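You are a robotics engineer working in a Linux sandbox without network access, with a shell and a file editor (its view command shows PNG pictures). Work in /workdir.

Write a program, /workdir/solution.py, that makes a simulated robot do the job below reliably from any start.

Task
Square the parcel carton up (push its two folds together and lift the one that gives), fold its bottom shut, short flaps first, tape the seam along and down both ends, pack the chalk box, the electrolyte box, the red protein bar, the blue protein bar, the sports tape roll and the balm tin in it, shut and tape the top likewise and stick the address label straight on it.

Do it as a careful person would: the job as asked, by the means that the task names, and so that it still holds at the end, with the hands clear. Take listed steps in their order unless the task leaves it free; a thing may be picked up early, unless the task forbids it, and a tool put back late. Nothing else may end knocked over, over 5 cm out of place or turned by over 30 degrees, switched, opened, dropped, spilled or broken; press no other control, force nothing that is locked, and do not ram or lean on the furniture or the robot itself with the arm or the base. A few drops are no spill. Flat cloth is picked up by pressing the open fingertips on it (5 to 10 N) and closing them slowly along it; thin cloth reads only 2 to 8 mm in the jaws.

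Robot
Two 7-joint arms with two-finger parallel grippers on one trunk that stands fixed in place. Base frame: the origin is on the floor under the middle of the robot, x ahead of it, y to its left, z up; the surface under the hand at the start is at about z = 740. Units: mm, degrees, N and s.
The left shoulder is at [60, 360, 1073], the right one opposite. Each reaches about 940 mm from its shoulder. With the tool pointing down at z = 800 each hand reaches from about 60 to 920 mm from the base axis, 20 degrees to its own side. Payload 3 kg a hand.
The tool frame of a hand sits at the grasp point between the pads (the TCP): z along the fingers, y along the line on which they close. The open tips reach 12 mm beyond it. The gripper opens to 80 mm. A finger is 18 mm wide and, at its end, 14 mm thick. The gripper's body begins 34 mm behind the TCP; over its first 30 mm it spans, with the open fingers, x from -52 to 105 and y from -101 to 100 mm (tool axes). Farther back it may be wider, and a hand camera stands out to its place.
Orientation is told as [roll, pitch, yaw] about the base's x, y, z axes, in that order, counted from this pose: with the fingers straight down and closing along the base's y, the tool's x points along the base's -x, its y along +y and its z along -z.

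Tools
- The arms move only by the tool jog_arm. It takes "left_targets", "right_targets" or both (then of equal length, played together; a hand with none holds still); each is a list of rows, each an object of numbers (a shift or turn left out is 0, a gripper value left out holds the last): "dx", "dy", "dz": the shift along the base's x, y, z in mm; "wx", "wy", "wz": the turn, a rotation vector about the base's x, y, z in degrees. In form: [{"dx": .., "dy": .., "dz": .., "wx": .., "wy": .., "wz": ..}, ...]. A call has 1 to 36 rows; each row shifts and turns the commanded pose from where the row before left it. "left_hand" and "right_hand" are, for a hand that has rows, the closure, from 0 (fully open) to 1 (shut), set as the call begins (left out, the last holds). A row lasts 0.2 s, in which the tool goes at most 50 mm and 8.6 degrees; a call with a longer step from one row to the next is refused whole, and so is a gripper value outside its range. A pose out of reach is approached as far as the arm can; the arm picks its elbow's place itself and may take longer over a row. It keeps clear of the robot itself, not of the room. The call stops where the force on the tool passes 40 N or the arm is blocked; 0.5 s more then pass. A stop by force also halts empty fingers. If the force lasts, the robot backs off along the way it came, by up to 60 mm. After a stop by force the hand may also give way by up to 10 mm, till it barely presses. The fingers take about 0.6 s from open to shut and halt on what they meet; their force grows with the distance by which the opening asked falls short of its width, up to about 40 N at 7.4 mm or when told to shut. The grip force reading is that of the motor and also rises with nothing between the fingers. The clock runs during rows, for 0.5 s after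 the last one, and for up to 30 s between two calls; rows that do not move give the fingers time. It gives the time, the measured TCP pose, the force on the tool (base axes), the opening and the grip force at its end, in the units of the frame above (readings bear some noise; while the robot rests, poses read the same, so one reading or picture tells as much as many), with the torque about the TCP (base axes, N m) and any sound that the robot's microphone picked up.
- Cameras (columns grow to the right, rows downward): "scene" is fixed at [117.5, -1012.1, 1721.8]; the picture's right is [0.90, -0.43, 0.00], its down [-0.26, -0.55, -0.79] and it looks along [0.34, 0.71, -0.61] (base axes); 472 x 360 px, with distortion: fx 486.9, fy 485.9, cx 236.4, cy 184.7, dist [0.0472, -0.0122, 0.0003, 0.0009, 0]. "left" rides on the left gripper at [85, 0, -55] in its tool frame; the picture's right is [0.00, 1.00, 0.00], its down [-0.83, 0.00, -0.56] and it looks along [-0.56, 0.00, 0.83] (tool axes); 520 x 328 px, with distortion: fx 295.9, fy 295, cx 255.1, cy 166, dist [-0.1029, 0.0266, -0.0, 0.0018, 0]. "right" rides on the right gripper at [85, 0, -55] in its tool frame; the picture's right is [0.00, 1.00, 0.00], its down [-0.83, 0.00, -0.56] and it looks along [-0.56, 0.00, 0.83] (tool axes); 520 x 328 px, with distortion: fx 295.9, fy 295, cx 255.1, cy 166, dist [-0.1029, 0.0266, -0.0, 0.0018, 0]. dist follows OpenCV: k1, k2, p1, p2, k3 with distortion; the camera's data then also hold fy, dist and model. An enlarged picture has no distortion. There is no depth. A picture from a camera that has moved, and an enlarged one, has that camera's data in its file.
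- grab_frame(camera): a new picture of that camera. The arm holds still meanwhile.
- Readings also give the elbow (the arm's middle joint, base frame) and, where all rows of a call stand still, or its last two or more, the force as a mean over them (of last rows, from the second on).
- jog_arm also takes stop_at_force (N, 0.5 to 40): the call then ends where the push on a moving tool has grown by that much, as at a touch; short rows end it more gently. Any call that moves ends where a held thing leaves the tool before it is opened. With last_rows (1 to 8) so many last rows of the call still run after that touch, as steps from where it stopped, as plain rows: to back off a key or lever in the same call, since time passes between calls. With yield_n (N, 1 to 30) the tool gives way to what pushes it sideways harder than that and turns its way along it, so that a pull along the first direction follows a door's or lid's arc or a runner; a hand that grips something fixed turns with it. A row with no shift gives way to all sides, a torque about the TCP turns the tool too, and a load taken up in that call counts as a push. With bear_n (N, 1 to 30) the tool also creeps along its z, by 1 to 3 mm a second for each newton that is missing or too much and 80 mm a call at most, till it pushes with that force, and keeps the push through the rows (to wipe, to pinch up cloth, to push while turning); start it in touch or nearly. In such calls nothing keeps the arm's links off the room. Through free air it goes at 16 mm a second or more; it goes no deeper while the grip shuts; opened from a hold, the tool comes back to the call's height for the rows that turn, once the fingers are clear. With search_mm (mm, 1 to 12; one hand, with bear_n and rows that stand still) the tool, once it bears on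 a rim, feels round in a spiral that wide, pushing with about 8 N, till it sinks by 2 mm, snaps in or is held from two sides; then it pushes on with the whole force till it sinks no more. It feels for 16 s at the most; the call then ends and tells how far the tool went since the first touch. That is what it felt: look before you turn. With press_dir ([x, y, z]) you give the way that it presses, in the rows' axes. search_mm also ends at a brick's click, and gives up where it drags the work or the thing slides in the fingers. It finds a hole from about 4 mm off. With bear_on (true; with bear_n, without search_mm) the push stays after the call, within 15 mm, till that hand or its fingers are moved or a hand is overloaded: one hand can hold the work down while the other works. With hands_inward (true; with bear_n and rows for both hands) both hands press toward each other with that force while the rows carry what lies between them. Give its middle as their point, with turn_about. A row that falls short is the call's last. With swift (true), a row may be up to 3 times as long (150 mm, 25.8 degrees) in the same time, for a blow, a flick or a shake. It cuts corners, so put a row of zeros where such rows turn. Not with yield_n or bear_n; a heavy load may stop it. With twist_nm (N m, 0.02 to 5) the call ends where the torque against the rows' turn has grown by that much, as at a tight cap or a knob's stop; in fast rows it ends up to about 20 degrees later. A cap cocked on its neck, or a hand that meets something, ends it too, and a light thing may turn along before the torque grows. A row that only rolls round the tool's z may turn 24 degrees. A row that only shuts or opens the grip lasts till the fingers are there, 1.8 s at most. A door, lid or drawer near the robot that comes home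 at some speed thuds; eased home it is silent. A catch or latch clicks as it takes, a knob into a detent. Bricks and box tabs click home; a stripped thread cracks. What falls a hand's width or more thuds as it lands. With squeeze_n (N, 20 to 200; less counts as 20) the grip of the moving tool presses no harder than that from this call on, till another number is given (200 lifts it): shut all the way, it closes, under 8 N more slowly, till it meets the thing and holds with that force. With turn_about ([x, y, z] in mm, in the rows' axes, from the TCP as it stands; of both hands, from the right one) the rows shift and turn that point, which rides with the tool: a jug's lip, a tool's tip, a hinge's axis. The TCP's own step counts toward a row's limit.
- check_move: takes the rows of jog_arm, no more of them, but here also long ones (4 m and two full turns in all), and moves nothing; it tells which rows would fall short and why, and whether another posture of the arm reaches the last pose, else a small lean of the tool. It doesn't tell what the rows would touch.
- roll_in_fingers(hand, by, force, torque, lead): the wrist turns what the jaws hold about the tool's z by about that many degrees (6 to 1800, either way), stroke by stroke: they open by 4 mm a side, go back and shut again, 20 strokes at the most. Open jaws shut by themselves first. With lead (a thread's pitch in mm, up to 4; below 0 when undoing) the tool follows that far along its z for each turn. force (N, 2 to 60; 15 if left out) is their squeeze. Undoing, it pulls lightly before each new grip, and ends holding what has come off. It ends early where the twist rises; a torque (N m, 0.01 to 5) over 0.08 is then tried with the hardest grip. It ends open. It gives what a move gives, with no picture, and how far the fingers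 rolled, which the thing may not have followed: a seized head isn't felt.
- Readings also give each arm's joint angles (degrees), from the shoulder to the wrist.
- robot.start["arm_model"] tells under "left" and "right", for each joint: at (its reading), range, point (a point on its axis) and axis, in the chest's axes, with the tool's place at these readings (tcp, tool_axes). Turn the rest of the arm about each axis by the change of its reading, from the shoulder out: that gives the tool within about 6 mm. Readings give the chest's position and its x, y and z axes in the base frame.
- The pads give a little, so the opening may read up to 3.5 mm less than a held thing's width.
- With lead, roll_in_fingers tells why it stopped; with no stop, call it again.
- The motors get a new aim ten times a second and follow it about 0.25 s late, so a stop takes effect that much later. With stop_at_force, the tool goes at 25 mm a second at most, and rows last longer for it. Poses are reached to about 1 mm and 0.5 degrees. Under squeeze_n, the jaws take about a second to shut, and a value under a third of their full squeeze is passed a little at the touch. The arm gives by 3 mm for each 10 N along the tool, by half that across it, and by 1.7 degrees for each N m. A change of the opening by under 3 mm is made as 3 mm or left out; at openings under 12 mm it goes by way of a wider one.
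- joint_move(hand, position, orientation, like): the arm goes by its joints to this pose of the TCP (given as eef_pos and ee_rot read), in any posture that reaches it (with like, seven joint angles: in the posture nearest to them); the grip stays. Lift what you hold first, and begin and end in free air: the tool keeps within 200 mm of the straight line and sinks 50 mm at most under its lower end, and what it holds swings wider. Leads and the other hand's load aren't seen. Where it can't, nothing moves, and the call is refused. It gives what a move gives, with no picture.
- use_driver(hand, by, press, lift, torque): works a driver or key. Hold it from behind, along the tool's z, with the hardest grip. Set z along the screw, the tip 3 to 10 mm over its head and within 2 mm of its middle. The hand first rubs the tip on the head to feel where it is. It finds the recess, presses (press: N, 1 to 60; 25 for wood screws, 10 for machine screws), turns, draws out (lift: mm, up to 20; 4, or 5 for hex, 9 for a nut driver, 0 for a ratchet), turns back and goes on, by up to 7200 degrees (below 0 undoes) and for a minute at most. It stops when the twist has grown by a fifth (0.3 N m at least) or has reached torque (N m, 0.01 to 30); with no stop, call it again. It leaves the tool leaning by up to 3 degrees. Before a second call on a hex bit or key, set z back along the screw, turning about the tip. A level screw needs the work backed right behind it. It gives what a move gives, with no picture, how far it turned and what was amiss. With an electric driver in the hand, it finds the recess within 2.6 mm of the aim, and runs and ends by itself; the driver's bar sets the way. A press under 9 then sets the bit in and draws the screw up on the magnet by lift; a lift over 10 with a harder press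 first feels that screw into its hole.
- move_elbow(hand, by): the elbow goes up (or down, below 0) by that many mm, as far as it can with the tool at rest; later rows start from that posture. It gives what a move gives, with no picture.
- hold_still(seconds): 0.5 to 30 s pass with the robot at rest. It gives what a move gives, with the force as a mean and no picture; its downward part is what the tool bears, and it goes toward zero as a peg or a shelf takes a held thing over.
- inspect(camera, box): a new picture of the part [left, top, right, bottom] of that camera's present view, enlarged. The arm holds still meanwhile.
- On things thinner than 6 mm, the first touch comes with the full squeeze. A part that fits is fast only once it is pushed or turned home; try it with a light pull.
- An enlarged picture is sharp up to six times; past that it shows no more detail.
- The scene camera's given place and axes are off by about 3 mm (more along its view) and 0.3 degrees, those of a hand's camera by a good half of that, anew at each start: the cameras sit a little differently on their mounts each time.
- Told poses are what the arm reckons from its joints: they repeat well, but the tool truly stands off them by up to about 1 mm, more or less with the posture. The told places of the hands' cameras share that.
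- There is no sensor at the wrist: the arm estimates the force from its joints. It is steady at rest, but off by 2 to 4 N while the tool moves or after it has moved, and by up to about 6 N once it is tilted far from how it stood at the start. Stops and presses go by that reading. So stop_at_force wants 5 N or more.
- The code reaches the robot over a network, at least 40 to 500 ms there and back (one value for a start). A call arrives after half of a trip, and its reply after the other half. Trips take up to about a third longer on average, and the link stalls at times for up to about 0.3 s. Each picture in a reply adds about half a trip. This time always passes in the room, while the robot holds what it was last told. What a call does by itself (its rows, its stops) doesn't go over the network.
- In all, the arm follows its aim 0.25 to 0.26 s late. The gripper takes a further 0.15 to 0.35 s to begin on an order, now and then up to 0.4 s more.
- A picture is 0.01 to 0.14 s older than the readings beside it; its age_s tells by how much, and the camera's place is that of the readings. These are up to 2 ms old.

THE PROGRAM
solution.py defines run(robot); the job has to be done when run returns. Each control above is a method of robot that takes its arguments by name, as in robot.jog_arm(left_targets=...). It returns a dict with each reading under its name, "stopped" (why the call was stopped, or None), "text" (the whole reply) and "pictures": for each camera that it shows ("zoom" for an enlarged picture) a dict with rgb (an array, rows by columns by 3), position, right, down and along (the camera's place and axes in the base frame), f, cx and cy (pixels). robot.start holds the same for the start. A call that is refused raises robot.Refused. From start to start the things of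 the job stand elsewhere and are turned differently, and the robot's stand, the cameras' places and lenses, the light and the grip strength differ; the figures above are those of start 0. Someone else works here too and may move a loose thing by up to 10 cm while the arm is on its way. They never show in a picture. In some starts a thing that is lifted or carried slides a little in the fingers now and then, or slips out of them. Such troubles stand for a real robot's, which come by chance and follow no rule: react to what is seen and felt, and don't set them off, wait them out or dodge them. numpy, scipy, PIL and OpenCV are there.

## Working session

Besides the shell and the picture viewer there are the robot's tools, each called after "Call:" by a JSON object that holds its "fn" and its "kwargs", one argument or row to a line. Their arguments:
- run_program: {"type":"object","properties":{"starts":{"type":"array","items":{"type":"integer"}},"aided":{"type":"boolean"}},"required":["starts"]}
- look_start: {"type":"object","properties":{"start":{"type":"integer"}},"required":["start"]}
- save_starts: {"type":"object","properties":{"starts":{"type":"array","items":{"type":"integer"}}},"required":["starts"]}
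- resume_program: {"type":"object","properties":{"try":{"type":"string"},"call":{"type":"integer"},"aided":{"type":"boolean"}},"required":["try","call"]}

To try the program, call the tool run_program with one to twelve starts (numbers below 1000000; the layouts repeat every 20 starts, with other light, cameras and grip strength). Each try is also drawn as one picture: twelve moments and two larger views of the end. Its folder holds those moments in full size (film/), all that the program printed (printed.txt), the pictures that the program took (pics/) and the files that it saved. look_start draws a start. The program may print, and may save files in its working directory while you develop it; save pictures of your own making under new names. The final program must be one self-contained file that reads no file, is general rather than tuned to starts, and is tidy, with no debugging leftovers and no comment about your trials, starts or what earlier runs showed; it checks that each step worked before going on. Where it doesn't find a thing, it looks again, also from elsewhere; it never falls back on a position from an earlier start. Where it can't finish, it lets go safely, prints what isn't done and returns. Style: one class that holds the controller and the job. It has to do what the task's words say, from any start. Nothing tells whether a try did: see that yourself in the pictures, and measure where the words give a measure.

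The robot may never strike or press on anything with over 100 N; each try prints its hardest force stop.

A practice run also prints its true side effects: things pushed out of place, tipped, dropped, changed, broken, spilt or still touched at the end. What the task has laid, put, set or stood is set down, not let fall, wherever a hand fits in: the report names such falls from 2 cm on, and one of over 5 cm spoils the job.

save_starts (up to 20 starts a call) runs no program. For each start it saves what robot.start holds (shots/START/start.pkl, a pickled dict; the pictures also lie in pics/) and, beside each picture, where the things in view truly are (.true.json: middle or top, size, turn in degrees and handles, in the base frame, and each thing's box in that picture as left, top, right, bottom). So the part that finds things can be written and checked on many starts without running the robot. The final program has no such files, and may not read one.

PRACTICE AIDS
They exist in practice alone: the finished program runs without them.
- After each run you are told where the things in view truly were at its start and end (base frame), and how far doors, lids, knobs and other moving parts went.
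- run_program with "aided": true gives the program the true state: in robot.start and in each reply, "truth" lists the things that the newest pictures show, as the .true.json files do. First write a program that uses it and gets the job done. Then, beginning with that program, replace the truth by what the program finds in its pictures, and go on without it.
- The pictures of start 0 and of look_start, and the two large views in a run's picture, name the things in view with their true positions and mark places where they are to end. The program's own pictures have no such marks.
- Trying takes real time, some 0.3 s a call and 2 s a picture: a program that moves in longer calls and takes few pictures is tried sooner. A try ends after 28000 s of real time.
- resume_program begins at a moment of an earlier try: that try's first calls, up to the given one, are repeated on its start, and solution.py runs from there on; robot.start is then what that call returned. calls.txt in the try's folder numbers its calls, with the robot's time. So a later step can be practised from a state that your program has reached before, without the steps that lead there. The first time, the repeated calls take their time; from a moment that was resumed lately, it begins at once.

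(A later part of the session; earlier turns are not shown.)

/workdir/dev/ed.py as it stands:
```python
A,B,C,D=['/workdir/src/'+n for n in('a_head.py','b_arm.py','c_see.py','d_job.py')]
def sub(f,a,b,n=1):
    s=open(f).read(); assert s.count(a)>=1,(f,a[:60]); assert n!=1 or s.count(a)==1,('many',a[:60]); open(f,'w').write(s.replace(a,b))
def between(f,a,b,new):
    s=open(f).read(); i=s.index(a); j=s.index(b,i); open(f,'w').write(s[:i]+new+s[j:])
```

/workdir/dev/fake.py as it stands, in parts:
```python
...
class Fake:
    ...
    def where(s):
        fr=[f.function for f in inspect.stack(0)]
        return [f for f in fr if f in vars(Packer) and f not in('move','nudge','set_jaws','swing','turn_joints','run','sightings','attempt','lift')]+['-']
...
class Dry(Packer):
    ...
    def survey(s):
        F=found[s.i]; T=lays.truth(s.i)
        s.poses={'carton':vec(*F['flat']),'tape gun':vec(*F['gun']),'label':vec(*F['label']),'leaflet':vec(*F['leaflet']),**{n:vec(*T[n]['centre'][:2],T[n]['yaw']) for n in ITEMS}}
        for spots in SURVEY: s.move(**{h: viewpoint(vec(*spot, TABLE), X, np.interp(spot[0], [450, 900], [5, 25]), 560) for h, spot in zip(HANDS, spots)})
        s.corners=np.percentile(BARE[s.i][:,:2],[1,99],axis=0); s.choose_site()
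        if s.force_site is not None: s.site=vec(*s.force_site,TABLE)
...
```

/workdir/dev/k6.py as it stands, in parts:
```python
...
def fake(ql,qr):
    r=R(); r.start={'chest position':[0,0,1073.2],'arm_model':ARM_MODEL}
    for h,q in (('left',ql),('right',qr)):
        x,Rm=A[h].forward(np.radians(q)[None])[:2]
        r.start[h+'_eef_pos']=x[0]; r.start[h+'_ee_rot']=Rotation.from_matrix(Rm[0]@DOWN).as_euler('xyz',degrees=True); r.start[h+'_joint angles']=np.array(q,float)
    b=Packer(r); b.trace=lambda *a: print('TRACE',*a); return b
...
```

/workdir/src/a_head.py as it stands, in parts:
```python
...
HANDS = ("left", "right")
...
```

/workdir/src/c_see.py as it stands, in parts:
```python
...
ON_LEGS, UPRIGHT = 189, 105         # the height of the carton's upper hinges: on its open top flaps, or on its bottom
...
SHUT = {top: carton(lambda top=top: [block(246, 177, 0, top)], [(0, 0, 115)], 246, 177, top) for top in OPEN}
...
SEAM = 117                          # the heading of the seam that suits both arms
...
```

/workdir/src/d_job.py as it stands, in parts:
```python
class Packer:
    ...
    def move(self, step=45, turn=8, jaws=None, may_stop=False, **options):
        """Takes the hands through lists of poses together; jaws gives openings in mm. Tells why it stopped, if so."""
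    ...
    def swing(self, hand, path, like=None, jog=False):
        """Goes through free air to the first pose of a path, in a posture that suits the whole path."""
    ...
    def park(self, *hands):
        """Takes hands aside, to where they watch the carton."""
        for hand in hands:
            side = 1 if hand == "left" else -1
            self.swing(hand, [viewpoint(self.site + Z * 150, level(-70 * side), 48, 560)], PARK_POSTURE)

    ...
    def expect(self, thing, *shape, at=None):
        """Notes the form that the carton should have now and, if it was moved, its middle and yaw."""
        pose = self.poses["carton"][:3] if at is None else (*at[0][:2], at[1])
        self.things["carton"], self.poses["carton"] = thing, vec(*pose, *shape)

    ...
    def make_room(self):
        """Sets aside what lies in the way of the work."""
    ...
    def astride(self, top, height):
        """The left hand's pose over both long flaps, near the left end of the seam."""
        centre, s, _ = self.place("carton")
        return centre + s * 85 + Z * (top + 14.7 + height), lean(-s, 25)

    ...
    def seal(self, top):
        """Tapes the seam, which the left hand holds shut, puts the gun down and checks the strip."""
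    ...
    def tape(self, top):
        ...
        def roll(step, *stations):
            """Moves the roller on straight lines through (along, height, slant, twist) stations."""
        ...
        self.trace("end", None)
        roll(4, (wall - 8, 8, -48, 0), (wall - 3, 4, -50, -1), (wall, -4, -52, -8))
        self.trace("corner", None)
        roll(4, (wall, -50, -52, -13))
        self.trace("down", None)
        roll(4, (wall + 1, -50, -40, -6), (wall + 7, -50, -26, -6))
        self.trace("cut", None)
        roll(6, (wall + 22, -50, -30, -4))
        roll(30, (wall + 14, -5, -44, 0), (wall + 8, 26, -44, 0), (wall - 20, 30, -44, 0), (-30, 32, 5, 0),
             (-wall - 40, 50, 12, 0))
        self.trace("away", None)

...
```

```bash
cd /workdir && cat dev/dbg.py dev/mk.py dev/t_tape.py; cat dev/all.sh
```

```text
# ---- DEBUG ----
import json, time, pickle, base64, traceback
from PIL import Image
ARM_MODEL = {'left': {'at': [1.29, -12.35, 0.11, 143.59, -0.06, 48.71, 1.34], 'range': [[-164.0, 164.0], [-99.0, 99.0], [-164.0, 164.0], [6.0, 174.0], [-164.0, 164.0], [-33.0, 179.0], [-209.0, 119.0]], 'point': [[60.0, 360.0, 0.0], [60.0, 360.0, 0.0], [-7.6, 361.5, 308.7], [73.0, 359.5, 326.3], [416.0, 351.3, 135.3], [416.0, 351.3, 135.3], [504.1, 349.2, 28.3]], 'axis': [[0.0, 0.0, -1.0], [0.0225, 0.9997, 0.0], [0.2139, -0.0048, -0.9768], [0.0244, 0.9997, 0.0004], [-0.7518, 0.0181, 0.6592], [0.0251, 0.9997, 0.0012], [-0.0009, -0.0012, 1.0]], 'slides': [False, False, False, False, False, False, False], 'tcp': [504.2, 349.3, -71.7], 'tool_axes': [[-1.0, 0.0018, -0.0009], [0.0018, 1.0, 0.0012], [0.0009, 0.0012, -1.0]]}, 'right': {'at': [30.84, -3.15, 4.28, 127.99, 0.32, 55.28, 34.98], 'range': [[-164.0, 164.0], [-99.0, 99.0], [-164.0, 164.0], [6.0, 174.0], [-164.0, 164.0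], [-33.0, 179.0], [-209.0, 119.0]], 'point': [[60.0, -360.0, 0.0], [60.0, -360.0, 0.0], [45.1, -368.9, 315.5], [112.5, -321.5, 320.0], [409.2, -113.6, 168.3], [409.2, -113.6, 168.3], [481.1, -63.4, 61.1]], 'axis': [[0.0, 0.0, 1.0], [-0.5126, 0.8586, 0.0], [-0.0471, -0.0281, 0.9985], [-0.5752, 0.818, -0.0041], [0.6726, 0.4701, -0.5715], [-0.5726, 0.8198, 0.0005], [-0.0023, -0.001, -1.0]], 'slides': [False, False, False, False, False, False, False], 'tcp': [480.9, -63.5, -38.9], 'tool_axes': [[-1.0, 0.0008, 0.0023], [0.0008, 1.0, -0.001], [-0.0023, -0.001, -1.0]]}}
MAXT = 4; PICS = True; JOINTS = (); STOP = None; RESUME = None; TORQUE = ()
PAL = dict(table=(60,90,110),grey=(128,128,128),card=(190,140,90),red=(255,0,0),green=(0,200,0),blue=(0,0,255),purple=(170,0,220),yellow=(255,255,0),orange=(255,130,0),white=(255,255,255),black=(0,0,0),hidden=(255,170,200))
SHAPES = dict(FLAT=FLAT, LYING=LYING_TUBE, STANDING=STANDING_TUBE, SIDE=ON_ITS_SIDE, **{f'{n}{t}': d[t] for n, d in dict(OPEN=OPEN, HALF=HALF_OPEN, SHUT=SHUT).items() for t in d})
def shape_name(t): return [n for n, s in SHAPES.items() if s is t][0]
def log(*a):
    print(*a, file=open('log.txt', 'a'))
class Stop(BaseException): pass
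class Proxy:
    def __init__(s, r): s.r = r; s.n = 0; s.start = r.start; s.Refused = r.Refused; s.heard = []; s.T = {}
    def __getattr__(s, name):
        def call(**k):
            s.n += 1
            try: rep = getattr(s.r, name)(**k)
            except s.Refused as w: log('   refused', name, str(w)[:100]); raise
            s.heard += [l.split(':', 1)[-1].strip() for l in rep['text'].split('\n') if 'heard' in l]
            if name == 'grab_frame': s.T = {t['name']: t for t in rep.get('truth', [])}
            if rep['stopped'] and not k.get('stop_at_force'): log('   STOPPED #%d' % s.n, name, rep['stopped'][:150])
            return rep
        return call
def _keep(pic, name):
    Image.fromarray(pic['rgb']).save(f'{name}.png')
    json.dump({k: (v.tolist() if isinstance(v, np.ndarray) else v) for k, v in pic.items() if k != 'rgb'}, open(f'{name}.json', 'w'))
def _state(self):
    return dict(n=self.robot.n, cameras=self.cameras, poses=self.poses, shape=shape_name(self.things['carton']), site=self.site, loads={h: tuple(l) for h, l in self.loads.items()}, aim=self.aim,
                extra={k: v for k, v in vars(self).items() if k not in ('robot', 'last', 'arms', 'aim', 'loads', 'cameras', 'things', 'poses', 'site', 'raw', 'steps', 'truths', 'pic')}, model=self.robot.start['arm_model'])
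def _trace(self, tag, cam='scene'):
    self.k = getattr(self, 'k', 0) + 1
    if tag.startswith('=='):
        self.step = getattr(self, 'step', -1) + 1
        pickle.dump(_state(self), open(f'state{self.step}.pkl', 'wb'))
        log(tag, 'step', self.step, '#%d' % self.robot.n, 't%.0f' % self.last['clock'])
        if STOP is not None and self.step >= STOP: raise Stop
        return
    T = {}
    if PICS and cam:
        _keep(self.robot.grab_frame(camera=cam)['pictures'][cam], f't{self.k:03d}_' + tag.split()[0]); T = self.robot.T
    c = T.get('parcel carton', {})
    ang = {''.join(w[0] for w in n.split()[2:]) if not n.startswith('parcel carton b') else 'k' + ''.join(w[0] for w in n.split()[3:]): t['now'] for n, t in T.items() if 'now' in t}
    f = lambda h: str(np.round(self.last[h + '_wrist_force']).astype(int).tolist()).replace(' ', '') + (' T' + str(np.round(self.last[h + '_ft_torque'], 2).tolist()).replace(' ', '') if h in TORQUE else '') + ' o%.1f' % self.opening(h) + (' g%.0f' % self.last[h + '_grasp_force'] if tag.startswith('lifted') and h == 'right' else '') + ' m%.0f' % np.degrees(np.minimum(self.joints(h) - self.arms[h].low, self.arms[h].high - self.joints(h))).min()
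    log(f'{self.k}', tag, '#%d t%.0f' % (self.robot.n, self.last['clock']), *([[int(x) for x in c['centre']], c.get('yaw'), c.get('tilt')] if c else []), ' '.join(f'{k}={v:.0f}' for k, v in sorted(ang.items()) if abs(v) > 2.5 and abs(v - 90) > 2.5), 'L', f('left'), 'R', f('right'), *dict.fromkeys(self.robot.heard))
    self.robot.heard = []
def _true(self, name, pose):
    T = self.truths
    if name != 'carton':
        t = [t for n, t in T.items() if n.endswith({'label': 'address label'}.get(name, name))]
        return '' if not t or name == 'leaflet' else 'err %.1f %.1f %.1f' % (*(pose[:2] - t[0]['centre'][:2]), wrap(pose[2] - t[0]['yaw'], 90))
    s = shape_name(self.things[name]); cs = []; ss = []
    if s == 'FLAT' and 'parcel carton' in T:
        t = T['parcel carton']; return 'err %.1f %.1f %.1f' % (*(pose[:2] - t['centre'][:2] - 85 * level(t['yaw'])[:2]), wrap(pose[2] - t['yaw'], 90))
    if s[:4] in ('OPEN', 'HALF', 'SHUT'):
        for n, t in T.items():
            if 'flap' in n and 'pivot' in t:
                ax = unit(vec(*t['axis'][:2], 0)); long = n.split()[2] in ('front', 'back'); nr = np.cross(ax, Z)
                cs.append(min([vec(*t['pivot'][:2], 0) + k * nr * (87 if long else 121.5) for k in (1, -1)], key=lambda p: np.linalg.norm(p[:2] - pose[:2])))
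                if long: ss.append(wrap(pose[2] - heading(ax), 180))
        if cs: return 'err %.1f %.1f %.1f' % (*(pose[:2] - np.mean(cs, 0)[:2]), np.mean(ss) if ss else np.nan)
    return ' '.join('%.0f' % t['now'] for n, t in T.items() if 'now' in t and 'flap' not in n)
def _seen(self, name, quality, pose, views):
    self.k = getattr(self, 'k', 0) + 1
    thing = self.things[name]
    log(f'{self.k}   see', shape_name(thing) if name == 'carton' else name, 'q%.2f' % quality, None if pose is None else pose.round().astype(int).tolist(), '' if pose is None else _true(self, name, pose), '' if quality >= thing.least else 'FAIL')
    if len(views) <= 2:
        ims = []
        for v in views:
            im = np.array([PAL[c] for c in COLOURS], np.uint8)[v.colour]; raw = self.raw.get(id(v.colour), im).copy()
            if pose is not None:
                w, c = silhouette(v, thing.shape(*pose[3:]), pose); m = (c > 127).astype(np.uint8); e = m - cv2.erode(m, np.ones((3, 3))); im[w][e > 0] = raw[w][e > 0] = (0, 255, 255)
            ims.append(np.vstack([raw, im]))
        Image.fromarray(np.hstack(ims)).save(f's{self.k:03d}_{name.split()[0]}.png')
        pickle.dump(dict(name=name, shape=shape_name(self.things['carton']), pose=pose, before=self.poses.get(name), views=[tuple(v) for v in views], truth=self.truths), open(f's{self.k:03d}.pkl', 'wb'))
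        self.truths = {}
_snap = Packer.snap; _look = Packer.look
def _snap2(self, hand):
    pic = _snap(self, hand); self.truths.update(self.robot.T); self.pic = pic
    return pic
def _look2(self, hand):
    v = _look(self, hand); p = self.pic
    self.raw = dict(list(self.raw.items())[-3:]); self.raw[id(v.colour)] = cv2.undistort(p['rgb'], np.array([[p['f'], 0, p['cx']], [0, p['fy'], p['cy']], [0, 0, 1]]), np.array(p['dist'])); del self.pic
    return v
def _planned(self, hand, room, path):
    if room < 8: log('      plan', hand, 'room %.0f' % room, path[0][0].round())
_move = Packer.move; _tj = Packer.turn_joints
def _move2(self, *a, **k):
    try: return _move(self, *a, **k)
    finally:
        for h in JOINTS:
            if h in k: log('      q', h[0], np.degrees(self.joints(h)).round().astype(int).tolist(), self.pose(h)[0].round().astype(int).tolist())
def _tj2(self, hand, goal, *a):
    _tj(self, hand, goal, *a)
    if hand in JOINTS: log('      J', np.degrees(goal).round().astype(int).tolist(), '->', np.degrees(self.joints(hand)).round().astype(int).tolist())
def _trouble(self):
    log('TROUBLE', *[f'{f.name}:{f.lineno}' for f in traceback.extract_tb(__import__('sys').exc_info()[2])][1:-1], repr(__import__('sys').exc_info()[1])[:200]); self.trace('trouble')
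    for h in HANDS: log('    ', h, self.pose(h)[0].round().astype(int).tolist(), np.degrees(self.joints(h)).round().astype(int).tolist())
    self.troubles = getattr(self, 'troubles', 0) + 1
    if self.troubles > MAXT: raise Stop
def _inside(self, name, view, spots):
    self.k += 1; c, s, far = self.place('carton'); t = [t for n, t in self.truths.items() if n.endswith(name)]
    log(self.k, '  inside', name, '%.4f' % spots, *[('true', int((t['centre'] - c) @ s), int((t['centre'] - c) @ far), int(t['centre'][2] - TABLE), int(wrap(t['yaw'] - heading(s), 90)), t['tilt']) for t in t])
    Image.fromarray(np.vstack([self.raw[id(view.colour)], np.array([PAL[c] for c in COLOURS], np.uint8)[view.colour]])).save(f's{self.k:03d}_inside.png'); self.truths = {}
Packer.trace = _trace; Packer.seen = _seen; Packer.planned = _planned; Packer.snap = _snap2; Packer.look = _look2; Packer.move = _move2; Packer.turn_joints = _tj2; Packer.trouble = _trouble; Packer.inside = _inside
def begin(robot):
    S = pickle.loads(base64.b64decode(RESUME)) if RESUME else None
    if 'arm_model' not in robot.start: robot.start['arm_model'] = S['model'] if S else ARM_MODEL
    b = Packer(Proxy(robot)); b.raw = {}; b.truths = {}
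    if S:
        b.robot.n = S['n']; b.things['carton'] = SHAPES[S['shape']]; vars(b).update(S['extra']); b.step -= 1
        for k in ('cameras', 'poses', 'site', 'aim'): setattr(b, k, S[k])
        b.loads = {h: Load(*l) for h, l in S['loads'].items()}
        steps = b.steps; first = b.step + 1; b.steps = lambda: steps()[first:]
    return b
def run(robot):
    b = begin(robot); t0 = time.process_time()
    try: b.run()
    except Stop: pass
    except Exception: log(traceback.format_exc()); raise
    log('end t%.0f cpu %.0f' % (b.last['clock'], time.process_time() - t0))
#!/usr/bin/env python3
"""mk.py [stop=N] [resume=runs/NNN_startX:step] [set='python'] [extra=file]"""
import sys,glob,base64,pickle,ast
o=dict(a.split('=',1) for a in sys.argv[1:])
s=''.join(open(f).read() for f in sorted(glob.glob('/workdir/src/[a-y]_*.py')))+open('/workdir/dev/dbg.py').read()
if 'stop' in o: s+=f"STOP = {o['stop']}\n"
if 'resume' in o:
    d,k=o['resume'].split(':'); b=open(f'/workdir/runs/{d}/state{k}.pkl','rb').read()
    s+=f"RESUME = {base64.b64encode(b)!r}\n"; print('resume try',d,'call',pickle.loads(b)['n'])
if 'set' in o: s+=o['set']+'\n'
if 'extra' in o: s+=open(o['extra']).read()
ast.parse(s); open('/workdir/solution.py','w').write(s)
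import sys; L=sys.argv[1:]; exec(open('/workdir/dev/fake.py').read().split("if __name__")[0])
def tr(s,tag,cam=None):
    r=s.robot
    if 'tape' in r.where():
        lo={n:v for (w,h,n),v in r.low.items() if w=='tape' and h=='r'}; r.low={}
        s.out.append('%s J%.0f A%.0f L%.0f'%(tag.split()[0],lo.get('JOINT',99),min(30,lo.get('ARMS',99)),lo.get('load/arm',99))+(' '+str(np.degrees(r.q['right']).round().astype(int).tolist()).replace(' ','') if lo.get('JOINT',99)<9 else ''))
        if tag=='down':
            a,c=[skeleton(r.arms[h],r.q[h][None])[0] for h in HANDS]; d=np.linalg.norm(c[10:,None]-a,axis=2); i,j=np.unravel_index(d.argmin(),d.shape); s.out.append(f'r{i+10}{c[i+10].round()} l{j}{a[j].round()} ql{np.degrees(r.q["left"]).round()}')
Dry.trace=tr
for i in map(int,L):
    r=Fake(i); b=Dry(r); r.b=b; b.i=i; b.notes=[]; b.force_site=None; b.out=[]
    b.survey(); b.make_room()
    for top in (ON_LEGS,UPRIGHT):
        b.expect(SHUT[top],at=(b.site,SEAM)); b.park(*HANDS); b.swing('left',[b.astride(top,130),b.astride(top,0)]); b.move(left=b.astride(top,0)); b.out=[]
        b.seal(top); print(i,b.site[:2],top,' | '.join(b.out))
#!/bin/bash
cd /workdir; export OMP_NUM_THREADS=1; python3 dev/fake.py 0 1 2 3 4 5 6 7 8 9 > /tmp/f1.txt 2>&1 & python3 dev/fake.py 10 11 12 13 14 15 16 17 18 19 > /tmp/f2.txt 2>&1; wait; cat /tmp/f1.txt /tmp/f2.txt | sed 's/ t[0-9]* calls.*//' | paste - - | tr -s ' \t' ' '
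```

```bash
cd /workdir && cat dev/fake.py; ls runs | tail -20
```

```text
"""kinematic dry run: fake.py layouts... ; prints per step the least joint room and the least hand clearance"""
import sys,glob,pickle,inspect,time,collections; sys.path.insert(0,'/workdir/dev')
for f in sorted(glob.glob('/workdir/src/[a-y]_*.py')): exec(compile(open(f).read(),f,'exec'))
import lays
found=pickle.load(open('/workdir/dev/found.pkl','rb'))
BARE=pickle.load(open('/workdir/dev/bare.pkl','rb'))
class Fake:
    class Refused(Exception): pass
    def __init__(s,i):
        s.start=pickle.load(open(f'/workdir/shots/{i}/start.pkl','rb')); s.t=0; s.calls=0; s.ones=0
        ch=np.array(s.start['chest position'],float); s.arms={h:read_arm(s.start['arm_model'][h],ch) for h in HANDS}
        s.q={h:np.radians(s.start[h+'_joint angles']) for h in HANDS}; s.o=dict(left=80,right=80); s.low={}
        s.P={h:tuple(v[0] for v in forward(s.arms[h],s.q[h][None])[:2]) for h in HANDS}; s.start.update(s.rep())
    def rep(s):
        r=dict(clock=s.t,stopped=None,text=' rip'); s.calls+=1
        for h in HANDS:
            r[h+'_eef_pos']=s.P[h][0]; r[h+'_ee_rot']=Rotation.from_matrix(s.P[h][1]@DOWN).as_euler('xyz',degrees=True); r[h+'_opening']=s.o[h]; r[h+'_joint angles']=np.degrees(s.q[h]); r[h+'_wrist_force']=Z*2.5*s.ones
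        return r
    def where(s):
        fr=[f.function for f in inspect.stack(0)]
        return [f for f in fr if f in vars(Packer) and f not in('move','nudge','set_jaws','swing','turn_joints','run','sightings','attempt','lift')]+['-']
    def note(s,key,v):
        s.low[key]=min(s.low.get(key,1e9),v)
    def check(s,h,w):
        b=s.b; o=HANDS[h=='left']; tcp,R=s.P[h]; pts=tcp+b.outline(h)@R.T
        if w in('open_tube',): pts=pts[:-18]
        for n,p in b.poses.items():
            if n!='carton': s.note((w,h[0],n),distance(pts,b.things[n].bodies,p).min())
        sk=skeleton(s.arms[h],s.q[h][None])[0]
        if 'leaflet' in b.poses: s.note((w,h[0],'leaflet/arm'),distance(sk[:22],b.things['leaflet'].bodies,b.poses['leaflet']).min()-55)
        if h in b.loads and b.loads[h].name=='tape gun': s.note((w,h[0],'load/arm'),cKDTree(skeleton(s.arms[o],s.q[o][None])[0]).query(pts[-len(b.loads[h].points):])[0].min()-55)
        s.note((w,h[0],'table/arm'),sk[10:22,2].min()-TABLE-55)
    def jog_arm(s,**k):
        W=s.where(); w=W[0]
        for h in HANDS:
            if h+'_hand' in k:
                o=80*(1-k[h+'_hand'])
                if o==0: o={'stand_up':3.3,'true_up':3.3,'fold_long':3.3,'take_gun':22,'take_label':.2}.get(w,0)
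                if o==0 and w=='pick': o=ITEMS[s.b.item].width-1
                s.o[h]=o
        n=len(k.get('left_targets') or k['right_targets']); assert 1<=n<=36; s.ones=s.ones+1 if n<=2 else 0
        for j in range(n):
            for h in HANDS:
                if h+'_targets' not in k: continue
                r=k[h+'_targets'][j]; d=vec(r['dx'],r['dy'],r['dz']); t=vec(r['wx'],r['wy'],r['wz']); assert np.linalg.norm(d)<=50 and np.linalg.norm(t)<=8.6,(w,d,t)
                if not (d.any() or abs(t).max()>1e-6): continue
                s.P[h]=s.P[h][0]+d,Rotation.from_rotvec(t,degrees=True).as_matrix()@s.P[h][1]
                o=HANDS[h=='left']; q,room=solve(s.arms[h],s.P[h],s.q[h][None],4,skeleton(s.arms[o],s.q[o][None])[0]); s.q[h]=q[0]
                s.note((w,h[0],'JOINT'),solve(s.arms[h],s.P[h],q,0,np.full((1,3),1e4))[1][0]); s.note((w,h[0],'ARMS'),room[0] if room[0]<solve(s.arms[h],s.P[h],q,0,np.full((1,3),1e4))[1][0] else 99); s.check(h,w)
        s.t+=n*.2+.8; return s.rep()
    def joint_move(s,hand,position,orientation,like):
        w=s.where()[0]; q0=s.q[hand]
        for q in np.linspace(q0,np.radians(like),12):
            s.q[hand]=q; s.P[hand]=tuple(v[0] for v in forward(s.arms[hand],q[None])[:2]); s.check(hand,w+'~')
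        s.t+=1+np.degrees(abs(q-q0).max())/40; return s.rep()
    def hold_still(s,seconds): s.t+=seconds; return s.rep()
class Dry(Packer):
    def trace(s,tag,cam=None):
        if tag.startswith(('site','swing','aside','spot')): s.notes.append(tag+('' if tag[1]!='w' else ':'+s.robot.where()[1]))
    def planned(s,h,room,path): pass
    def look(s,h): return None
    def sight(s,name,views,rigid=1): return True
    def pick(s,name): s.item=name; Packer.pick(s,name)
    def inside(s,*a): pass
    def roller_in_hand(s): return (GUN_ROLLER - GUN_GRIP) @ GUN_TOOL
    def trouble(s): raise
    def lies_inside(s,name):
        Packer.lies_inside(s,name); return True
    def watch(s):
        if s.things['carton'] is STANDING_TUBE and s.poses['carton'][3]>80: s.poses['carton'][3]=88
        return Packer.watch(s)
    def survey(s):
        F=found[s.i]; T=lays.truth(s.i)
        s.poses={'carton':vec(*F['flat']),'tape gun':vec(*F['gun']),'label':vec(*F['label']),'leaflet':vec(*F['leaflet']),**{n:vec(*T[n]['centre'][:2],T[n]['yaw']) for n in ITEMS}}
        for spots in SURVEY: s.move(**{h: viewpoint(vec(*spot, TABLE), X, np.interp(spot[0], [450, 900], [5, 25]), 560) for h, spot in zip(HANDS, spots)})
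        s.corners=np.percentile(BARE[s.i][:,:2],[1,99],axis=0); s.choose_site()
        if s.force_site is not None: s.site=vec(*s.force_site,TABLE)
Packer.trace=Packer.planned=None
fit=lambda v,t,g,r=0:(1,np.array(g,float)); share=lambda *a:.1; taped=lambda *a:[1]; patches=lambda *a:[]; carried=lambda *a:None
def dry(i,site=None,steps=None):
    r=Fake(i); b=Dry(r); r.b=b; b.i=i; b.notes=[]; b.force_site=site
    for k,(what,step) in enumerate(b.steps()):
        if steps is None or k<steps: step()
    return r,b
if __name__=='__main__':
    for i in map(int,sys.argv[1:]):
        t0=time.time(); r,b=dry(i)
        bad=[f'{w}.{h}.{n.split()[0] if "/" not in n else n}={v:.0f}' for (w,h,n),v in r.low.items() if v<(9 if n=='JOINT' else 2 if n=='ARMS' else 0) and not (w=='open_tube' and n=='tape gun' and v>-4) and not (w in('pick',) and n in ITEMS) and not (w=='take_gun' and n=='tape gun') and not (w=='take_label' and n=='label') and not (w=='fold_long' and n=='ARMS' and v>-6)]
        print(i,*b.notes,'t%.0f calls %d cpu%.0f'%(r.t,r.calls,time.time()-t0),'\n    ',*bad,flush=True)
078_start20
078_start21
078_start22
078_start24
079_start20
079_start24
080_start24
081_start20
081_start22
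081_start24
081_start28
081_start34
081_start37
082_start40
082_start42
082_start44
082_start47
082_start48
082_start53
083_start42
```

```bash
cd /workdir && cat > dev/t_tape2.py <<'EOF'
import sys; L=sys.argv[1:]; exec(open('/workdir/dev/fake.py').read().split("if __name__")[0])
ja=Fake.jog_arm
def j2(s,**k):
    if 'tape' in s.where() and 'right_targets' in k and s.verbose:
        rows=k['right_targets']
        for i in range(0,len(rows),3):
            r=ja(s,**{**k,'right_targets':rows[i:i+3]})
            print('   ',s.P['right'][0].round(),np.degrees(s.q['right']).round())
        return r
    return ja(s,**k)
Fake.jog_arm=j2; Fake.verbose=False
def tr(s,tag,cam=None):
    print(tag, np.degrees(s.robot.q['right']).round())
    s.robot.verbose = tag in ('cut',)
Dry.trace=tr
for i in map(int,L):
    r=Fake(i); b=Dry(r); r.b=b; b.i=i; b.notes=[]; b.force_site=None; b.out=[]
    b.survey(); b.make_room()
    for top in (ON_LEGS,):
        b.expect(SHUT[top],at=(b.site,SEAM)); b.park(*HANDS); b.swing('left',[b.astride(top,130),b.astride(top,0)]); b.move(left=b.astride(top,0)); b.out=[]
        b.seal(top)
EOF
OMP_NUM_THREADS=1 python3 dev/t_tape2.py 6; grep -n -E "wall|up |over|top |brace|end |corner|down|cut|STOP|TROUB" runs/082_start47/log.txt | head -30
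```

```text
site [480. -35.] room 14 reach 3 [  8.  13. -20.  81.   1. 104. -12.]
lifted aside 0 [  -4.   -5.    7.  161.  -19.   -1. -161.]
spot 15 30 [  -4.   -5.    7.  161.  -19.   -1. -161.]
aside tape gun [ 700. -340.    2.] [ -45.   24.   39.  129.  -53.   12. -143.]
lifted aside 0 [ -49.   22.   44.  130.  -49.   14. -146.]
wall [ -87.   75.   91.  142. -135.   22.   81.]
up [ -89.   70.   96.  141. -124.   18.   80.]
over [ -89.   64.  102.  142. -125.   22.   79.]
felt 9.0 [ -89.   65.  101.  142. -126.   22.   80.]
top [ -79.   60.  110.  147. -128.   39.   90.]
brace [ -79.   60.  110.  147. -128.   39.   90.]
end [-37. -16. 104. 125. -86.  45.  79.]
corner [-43. -28. 112. 120. -78.  46.  68.]
down [-47. -36. 115. 120. -77.  45.  69.]
cut [-33. -16.  94. 131. -93.  35.  98.]
    [ 379.  163. 1057.] [-39. -20. 102. 127. -88.  35.  94.]
    [ 370.  181. 1073.] [-39. -22. 104. 125. -82.  38.  85.]
    [ 366.  190. 1097.] [-37. -20. 104. 123. -80.  42.  77.]
    [ 387.  147. 1121.] [-15. -10.  79. 128. -89.  45.  79.]
    [ 410.  102. 1135.] [ -7. -20.  61. 133. -88.  28.  86.]
    [ 434.   55. 1144.] [ -6. -24.  51. 137. -94.  15.  96.]
    [ 459.    7. 1149.] [  -4.  -24.   41.  137. -111.    6.  114.]
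    [ 483.  -42. 1150.] [  23.  -19.    8.  137. -128.    7.  119.]
    [ 508.  -90. 1146.] [  67.  -24.  -40.  139. -134.   10.  119.]
    [ 546. -165. 1148.] [  79.  -34.  -63.  137. -137.    6.  115.]
    [ 592. -255. 1155.] [  83.  -38.  -78.  129. -135.   -5.  104.]
away [  83.  -38.  -78.  129. -135.   -5.  104.]
tape 100 | 100 [   9.    1.   -6.   96.   15.   89. -115.]
57:57 wall 4 #207 t425  L [0,1,14] o65.1 m25 R [-2,-1,-5] T[-0.75,-0.41,0.1] o21.9 m24
58:58 wall 7 #208 t426  L [0,1,13] o65.1 m25 R [-1,-2,-5] T[-1.09,-0.67,0.07] o21.9 m25 rip
59:59 up #210 t429 [405, -76, 877] -63.0 90  L [-1,2,14] o65.1 m25 R [0,-4,-6] T[-1.29,-0.51,0.13] o21.9 m28 rip
60:60 top #213 t434 [406, -76, 876] -63.0 90  L [0,0,13] o65.1 m25 R [-1,1,-6] T[-0.31,-0.23,0.12] o21.9 m27 snap
61:61 brace #220 t447  L [-3,6,19] o65.6 m55 R [-1,2,-4] T[-0.27,-0.1,0.15] o21.9 m27 rip
62:62 end #221 t451  L [-1,5,19] o65.6 m55 R [-3,2,0] T[-0.42,0.06,0.21] o21.9 m43 rip, rip, rip
63:63 corner #222 t454  L [0,3,19] o65.6 m55 R [-4,7,-3] T[0.43,0.34,0.07] o22.1 m44 rip
64:64 down #223 t456  L [0,3,19] o65.6 m55 R [-3,7,-3] T[0.19,0.29,0.18] o22.1 m41 rip
65:65 cut #224 t458  L [0,2,19] o65.6 m55 R [-4,6,-4] T[0.23,0.58,0.02] o22.1 m27 snap
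66:   STOPPED #228 joint_move stopped (left hand): the arm was blocked (hand on something outside); the commanded pose is now the measured one
67:TROUBLE seal:1149 swing:681 _tj2:1537 Trouble('stopped (left hand): the arm was blocked (hand on something outside); the commanded pose is now the measured one')
74:   STOPPED #237 joint_move stopped (left hand): the arm was blocked; the commanded pose is now the measured one
```

```bash
cd /workdir && python3 - <<'EOF'
exec(open('/workdir/dev/ed.py').read())
sub(D,'''        roll(30, (wall + 14, -5, -44, 0), (wall + 8, 26, -44, 0), (wall - 20, 30, -44, 0), (-30, 32, 5, 0),
             (-wall - 40, 50, 12, 0))
''','''        roll(30, (wall + 14, -5, -44, 0), (wall + 8, 26, -44, 0), (wall - 20, 32, -44, 0), (30, 50, -15, 0))
''')
EOF
cat > dev/t_tape.py <<'EOF'
import sys; L=sys.argv[1:]; exec(open('/workdir/dev/fake.py').read().split("if __name__")[0])
def tr(s,tag,cam=None):
    r=s.robot
    if tag.startswith('swing'): s.out.append(tag)
    elif 'tape' in r.where() or 'check_tape' in r.where():
        lo={}
        for (w,h,n),v in r.low.items():
            if h=='r': lo[n]=min(v,lo.get(n,99))
        r.low={}
        if lo.get('JOINT',99)<12 or lo.get('ARMS',99)<5 or lo.get('load/arm',99)<25:
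            s.out.append('%s J%.0f A%.0f L%.0f'%(tag.split()[0],lo.get('JOINT',99),min(30,lo.get('ARMS',99)),lo.get('load/arm',99)))
Dry.trace=tr
for i in map(int,L):
    r=Fake(i); b=Dry(r); r.b=b; b.i=i; b.notes=[]; b.force_site=None; b.out=[]
    b.survey(); b.make_room()
    for top in (ON_LEGS,UPRIGHT):
        b.expect(SHUT[top],at=(b.site,SEAM)); b.park(*HANDS); b.swing('left',[b.astride(top,130),b.astride(top,0)]); b.move(left=b.astride(top,0)); b.out=[]; r.low={}
        b.seal(top); print(i,b.site[:2],top,' | '.join(b.out))
EOF
export OMP_NUM_THREADS=1; python3 dev/t_tape.py 0 1 2 6 7 9 > /tmp/a.txt & python3 dev/t_tape.py 11 13 19 17 4 16 > /tmp/b.txt; wait; cat /tmp/a.txt /tmp/b.txt
```

```text
0 [545.  20.] 189 end J29 A25 L16 | corner J45 A-4 L16 | down J42 A-9 L34 | cut J35 A-5 L31 | away J32 A14 L14
0 [545.  20.] 105 wall J10 A30 L99 | up J11 A30 L99 | corner J36 A-1 L35 | down J35 A-1 L34 | away J20 A5 L20
1 [515. -60.] 189 away J4 A30 L33
1 [515. -60.] 105 wall J7 A30 L99 | up J8 A30 L99
2 [580. -10.] 189 end J33 A24 L9 | corner J43 A20 L9 | cut J35 A21 L21 | away J33 A18 L9
2 [580. -10.] 105 wall J10 A30 L99 | up J11 A30 L99 | end J20 A30 L18 | corner J34 A23 L21 | away J22 A22 L13
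6 [480. -35.] 189 corner J41 A-0 L35 | down J49 A-5 L34 | cut J21 A-2 L34
6 [480. -35.] 105 wall J7 A30 L99 | up J8 A30 L99 | corner J40 A-1 L35 | down J41 A-0 L34 | tape J7 A30 L46
7 [485. -30.] 189 corner J43 A-2 L35 | down J51 A-7 L34 | cut J25 A-3 L34
7 [485. -30.] 105 wall J7 A30 L99 | up J8 A30 L99 | corner J41 A-3 L35 | down J40 A-2 L34
9 [480. -35.] 189 corner J41 A-0 L35 | down J49 A-6 L34 | cut J21 A-2 L34
9 [480. -35.] 105 wall J7 A30 L99 | up J8 A30 L99 | corner J40 A-1 L35 | down J41 A-0 L34 | tape J8 A30 L46
11 [505. -35.] 189 wall J12 A30 L99 | corner J44 A3 L35 | down J49 A-2 L34 | cut J26 A2 L34 | away J9 A22 L33
11 [505. -35.] 105 wall J7 A30 L99 | up J8 A30 L99 | corner J40 A4 L35 | down J39 A4 L34
13 [480. -35.] 189 corner J41 A-0 L35 | down J49 A-5 L34 | cut J21 A-1 L34
13 [480. -35.] 105 wall J7 A30 L99 | up J8 A30 L99 | corner J40 A-1 L35 | down J41 A-0 L34
19 [490. -25.] 189 corner J44 A-3 L35 | down J50 A-9 L34 | cut J26 A-5 L34
19 [490. -25.] 105 wall J7 A30 L99 | up J8 A30 L99 | corner J41 A-4 L35 | down J40 A-3 L34 | away J25 A4 L33
17 [530.   5.] 189 end J29 A25 L24 | corner J47 A-5 L25 | down J44 A-11 L34 | cut J33 A-7 L34 | away J33 A13 L22
17 [530.   5.] 105 wall J9 A30 L99 | up J10 A30 L99 | corner J37 A-4 L35 | down J36 A-3 L34 | away J22 A3 L31
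4 [520. -20.] 189 corner J47 A1 L34 | down J46 A-4 L34 | cut J30 A-0 L34
4 [520. -20.] 105 wall J8 A30 L99 | up J9 A30 L99 | corner J38 A2 L35 | down J37 A3 L34
16 [520. -20.] 189 corner J47 A1 L34 | down J46 A-4 L34 | cut J30 A-0 L34
16 [520. -20.] 105 wall J8 A30 L99 | up J9 A30 L99 | corner J38 A2 L35 | down J37 A3 L34
```

```bash
cd /workdir && python3 dev/mk.py stop=6 set='TORQUE=("right",)'
```

```text
(no output)
```

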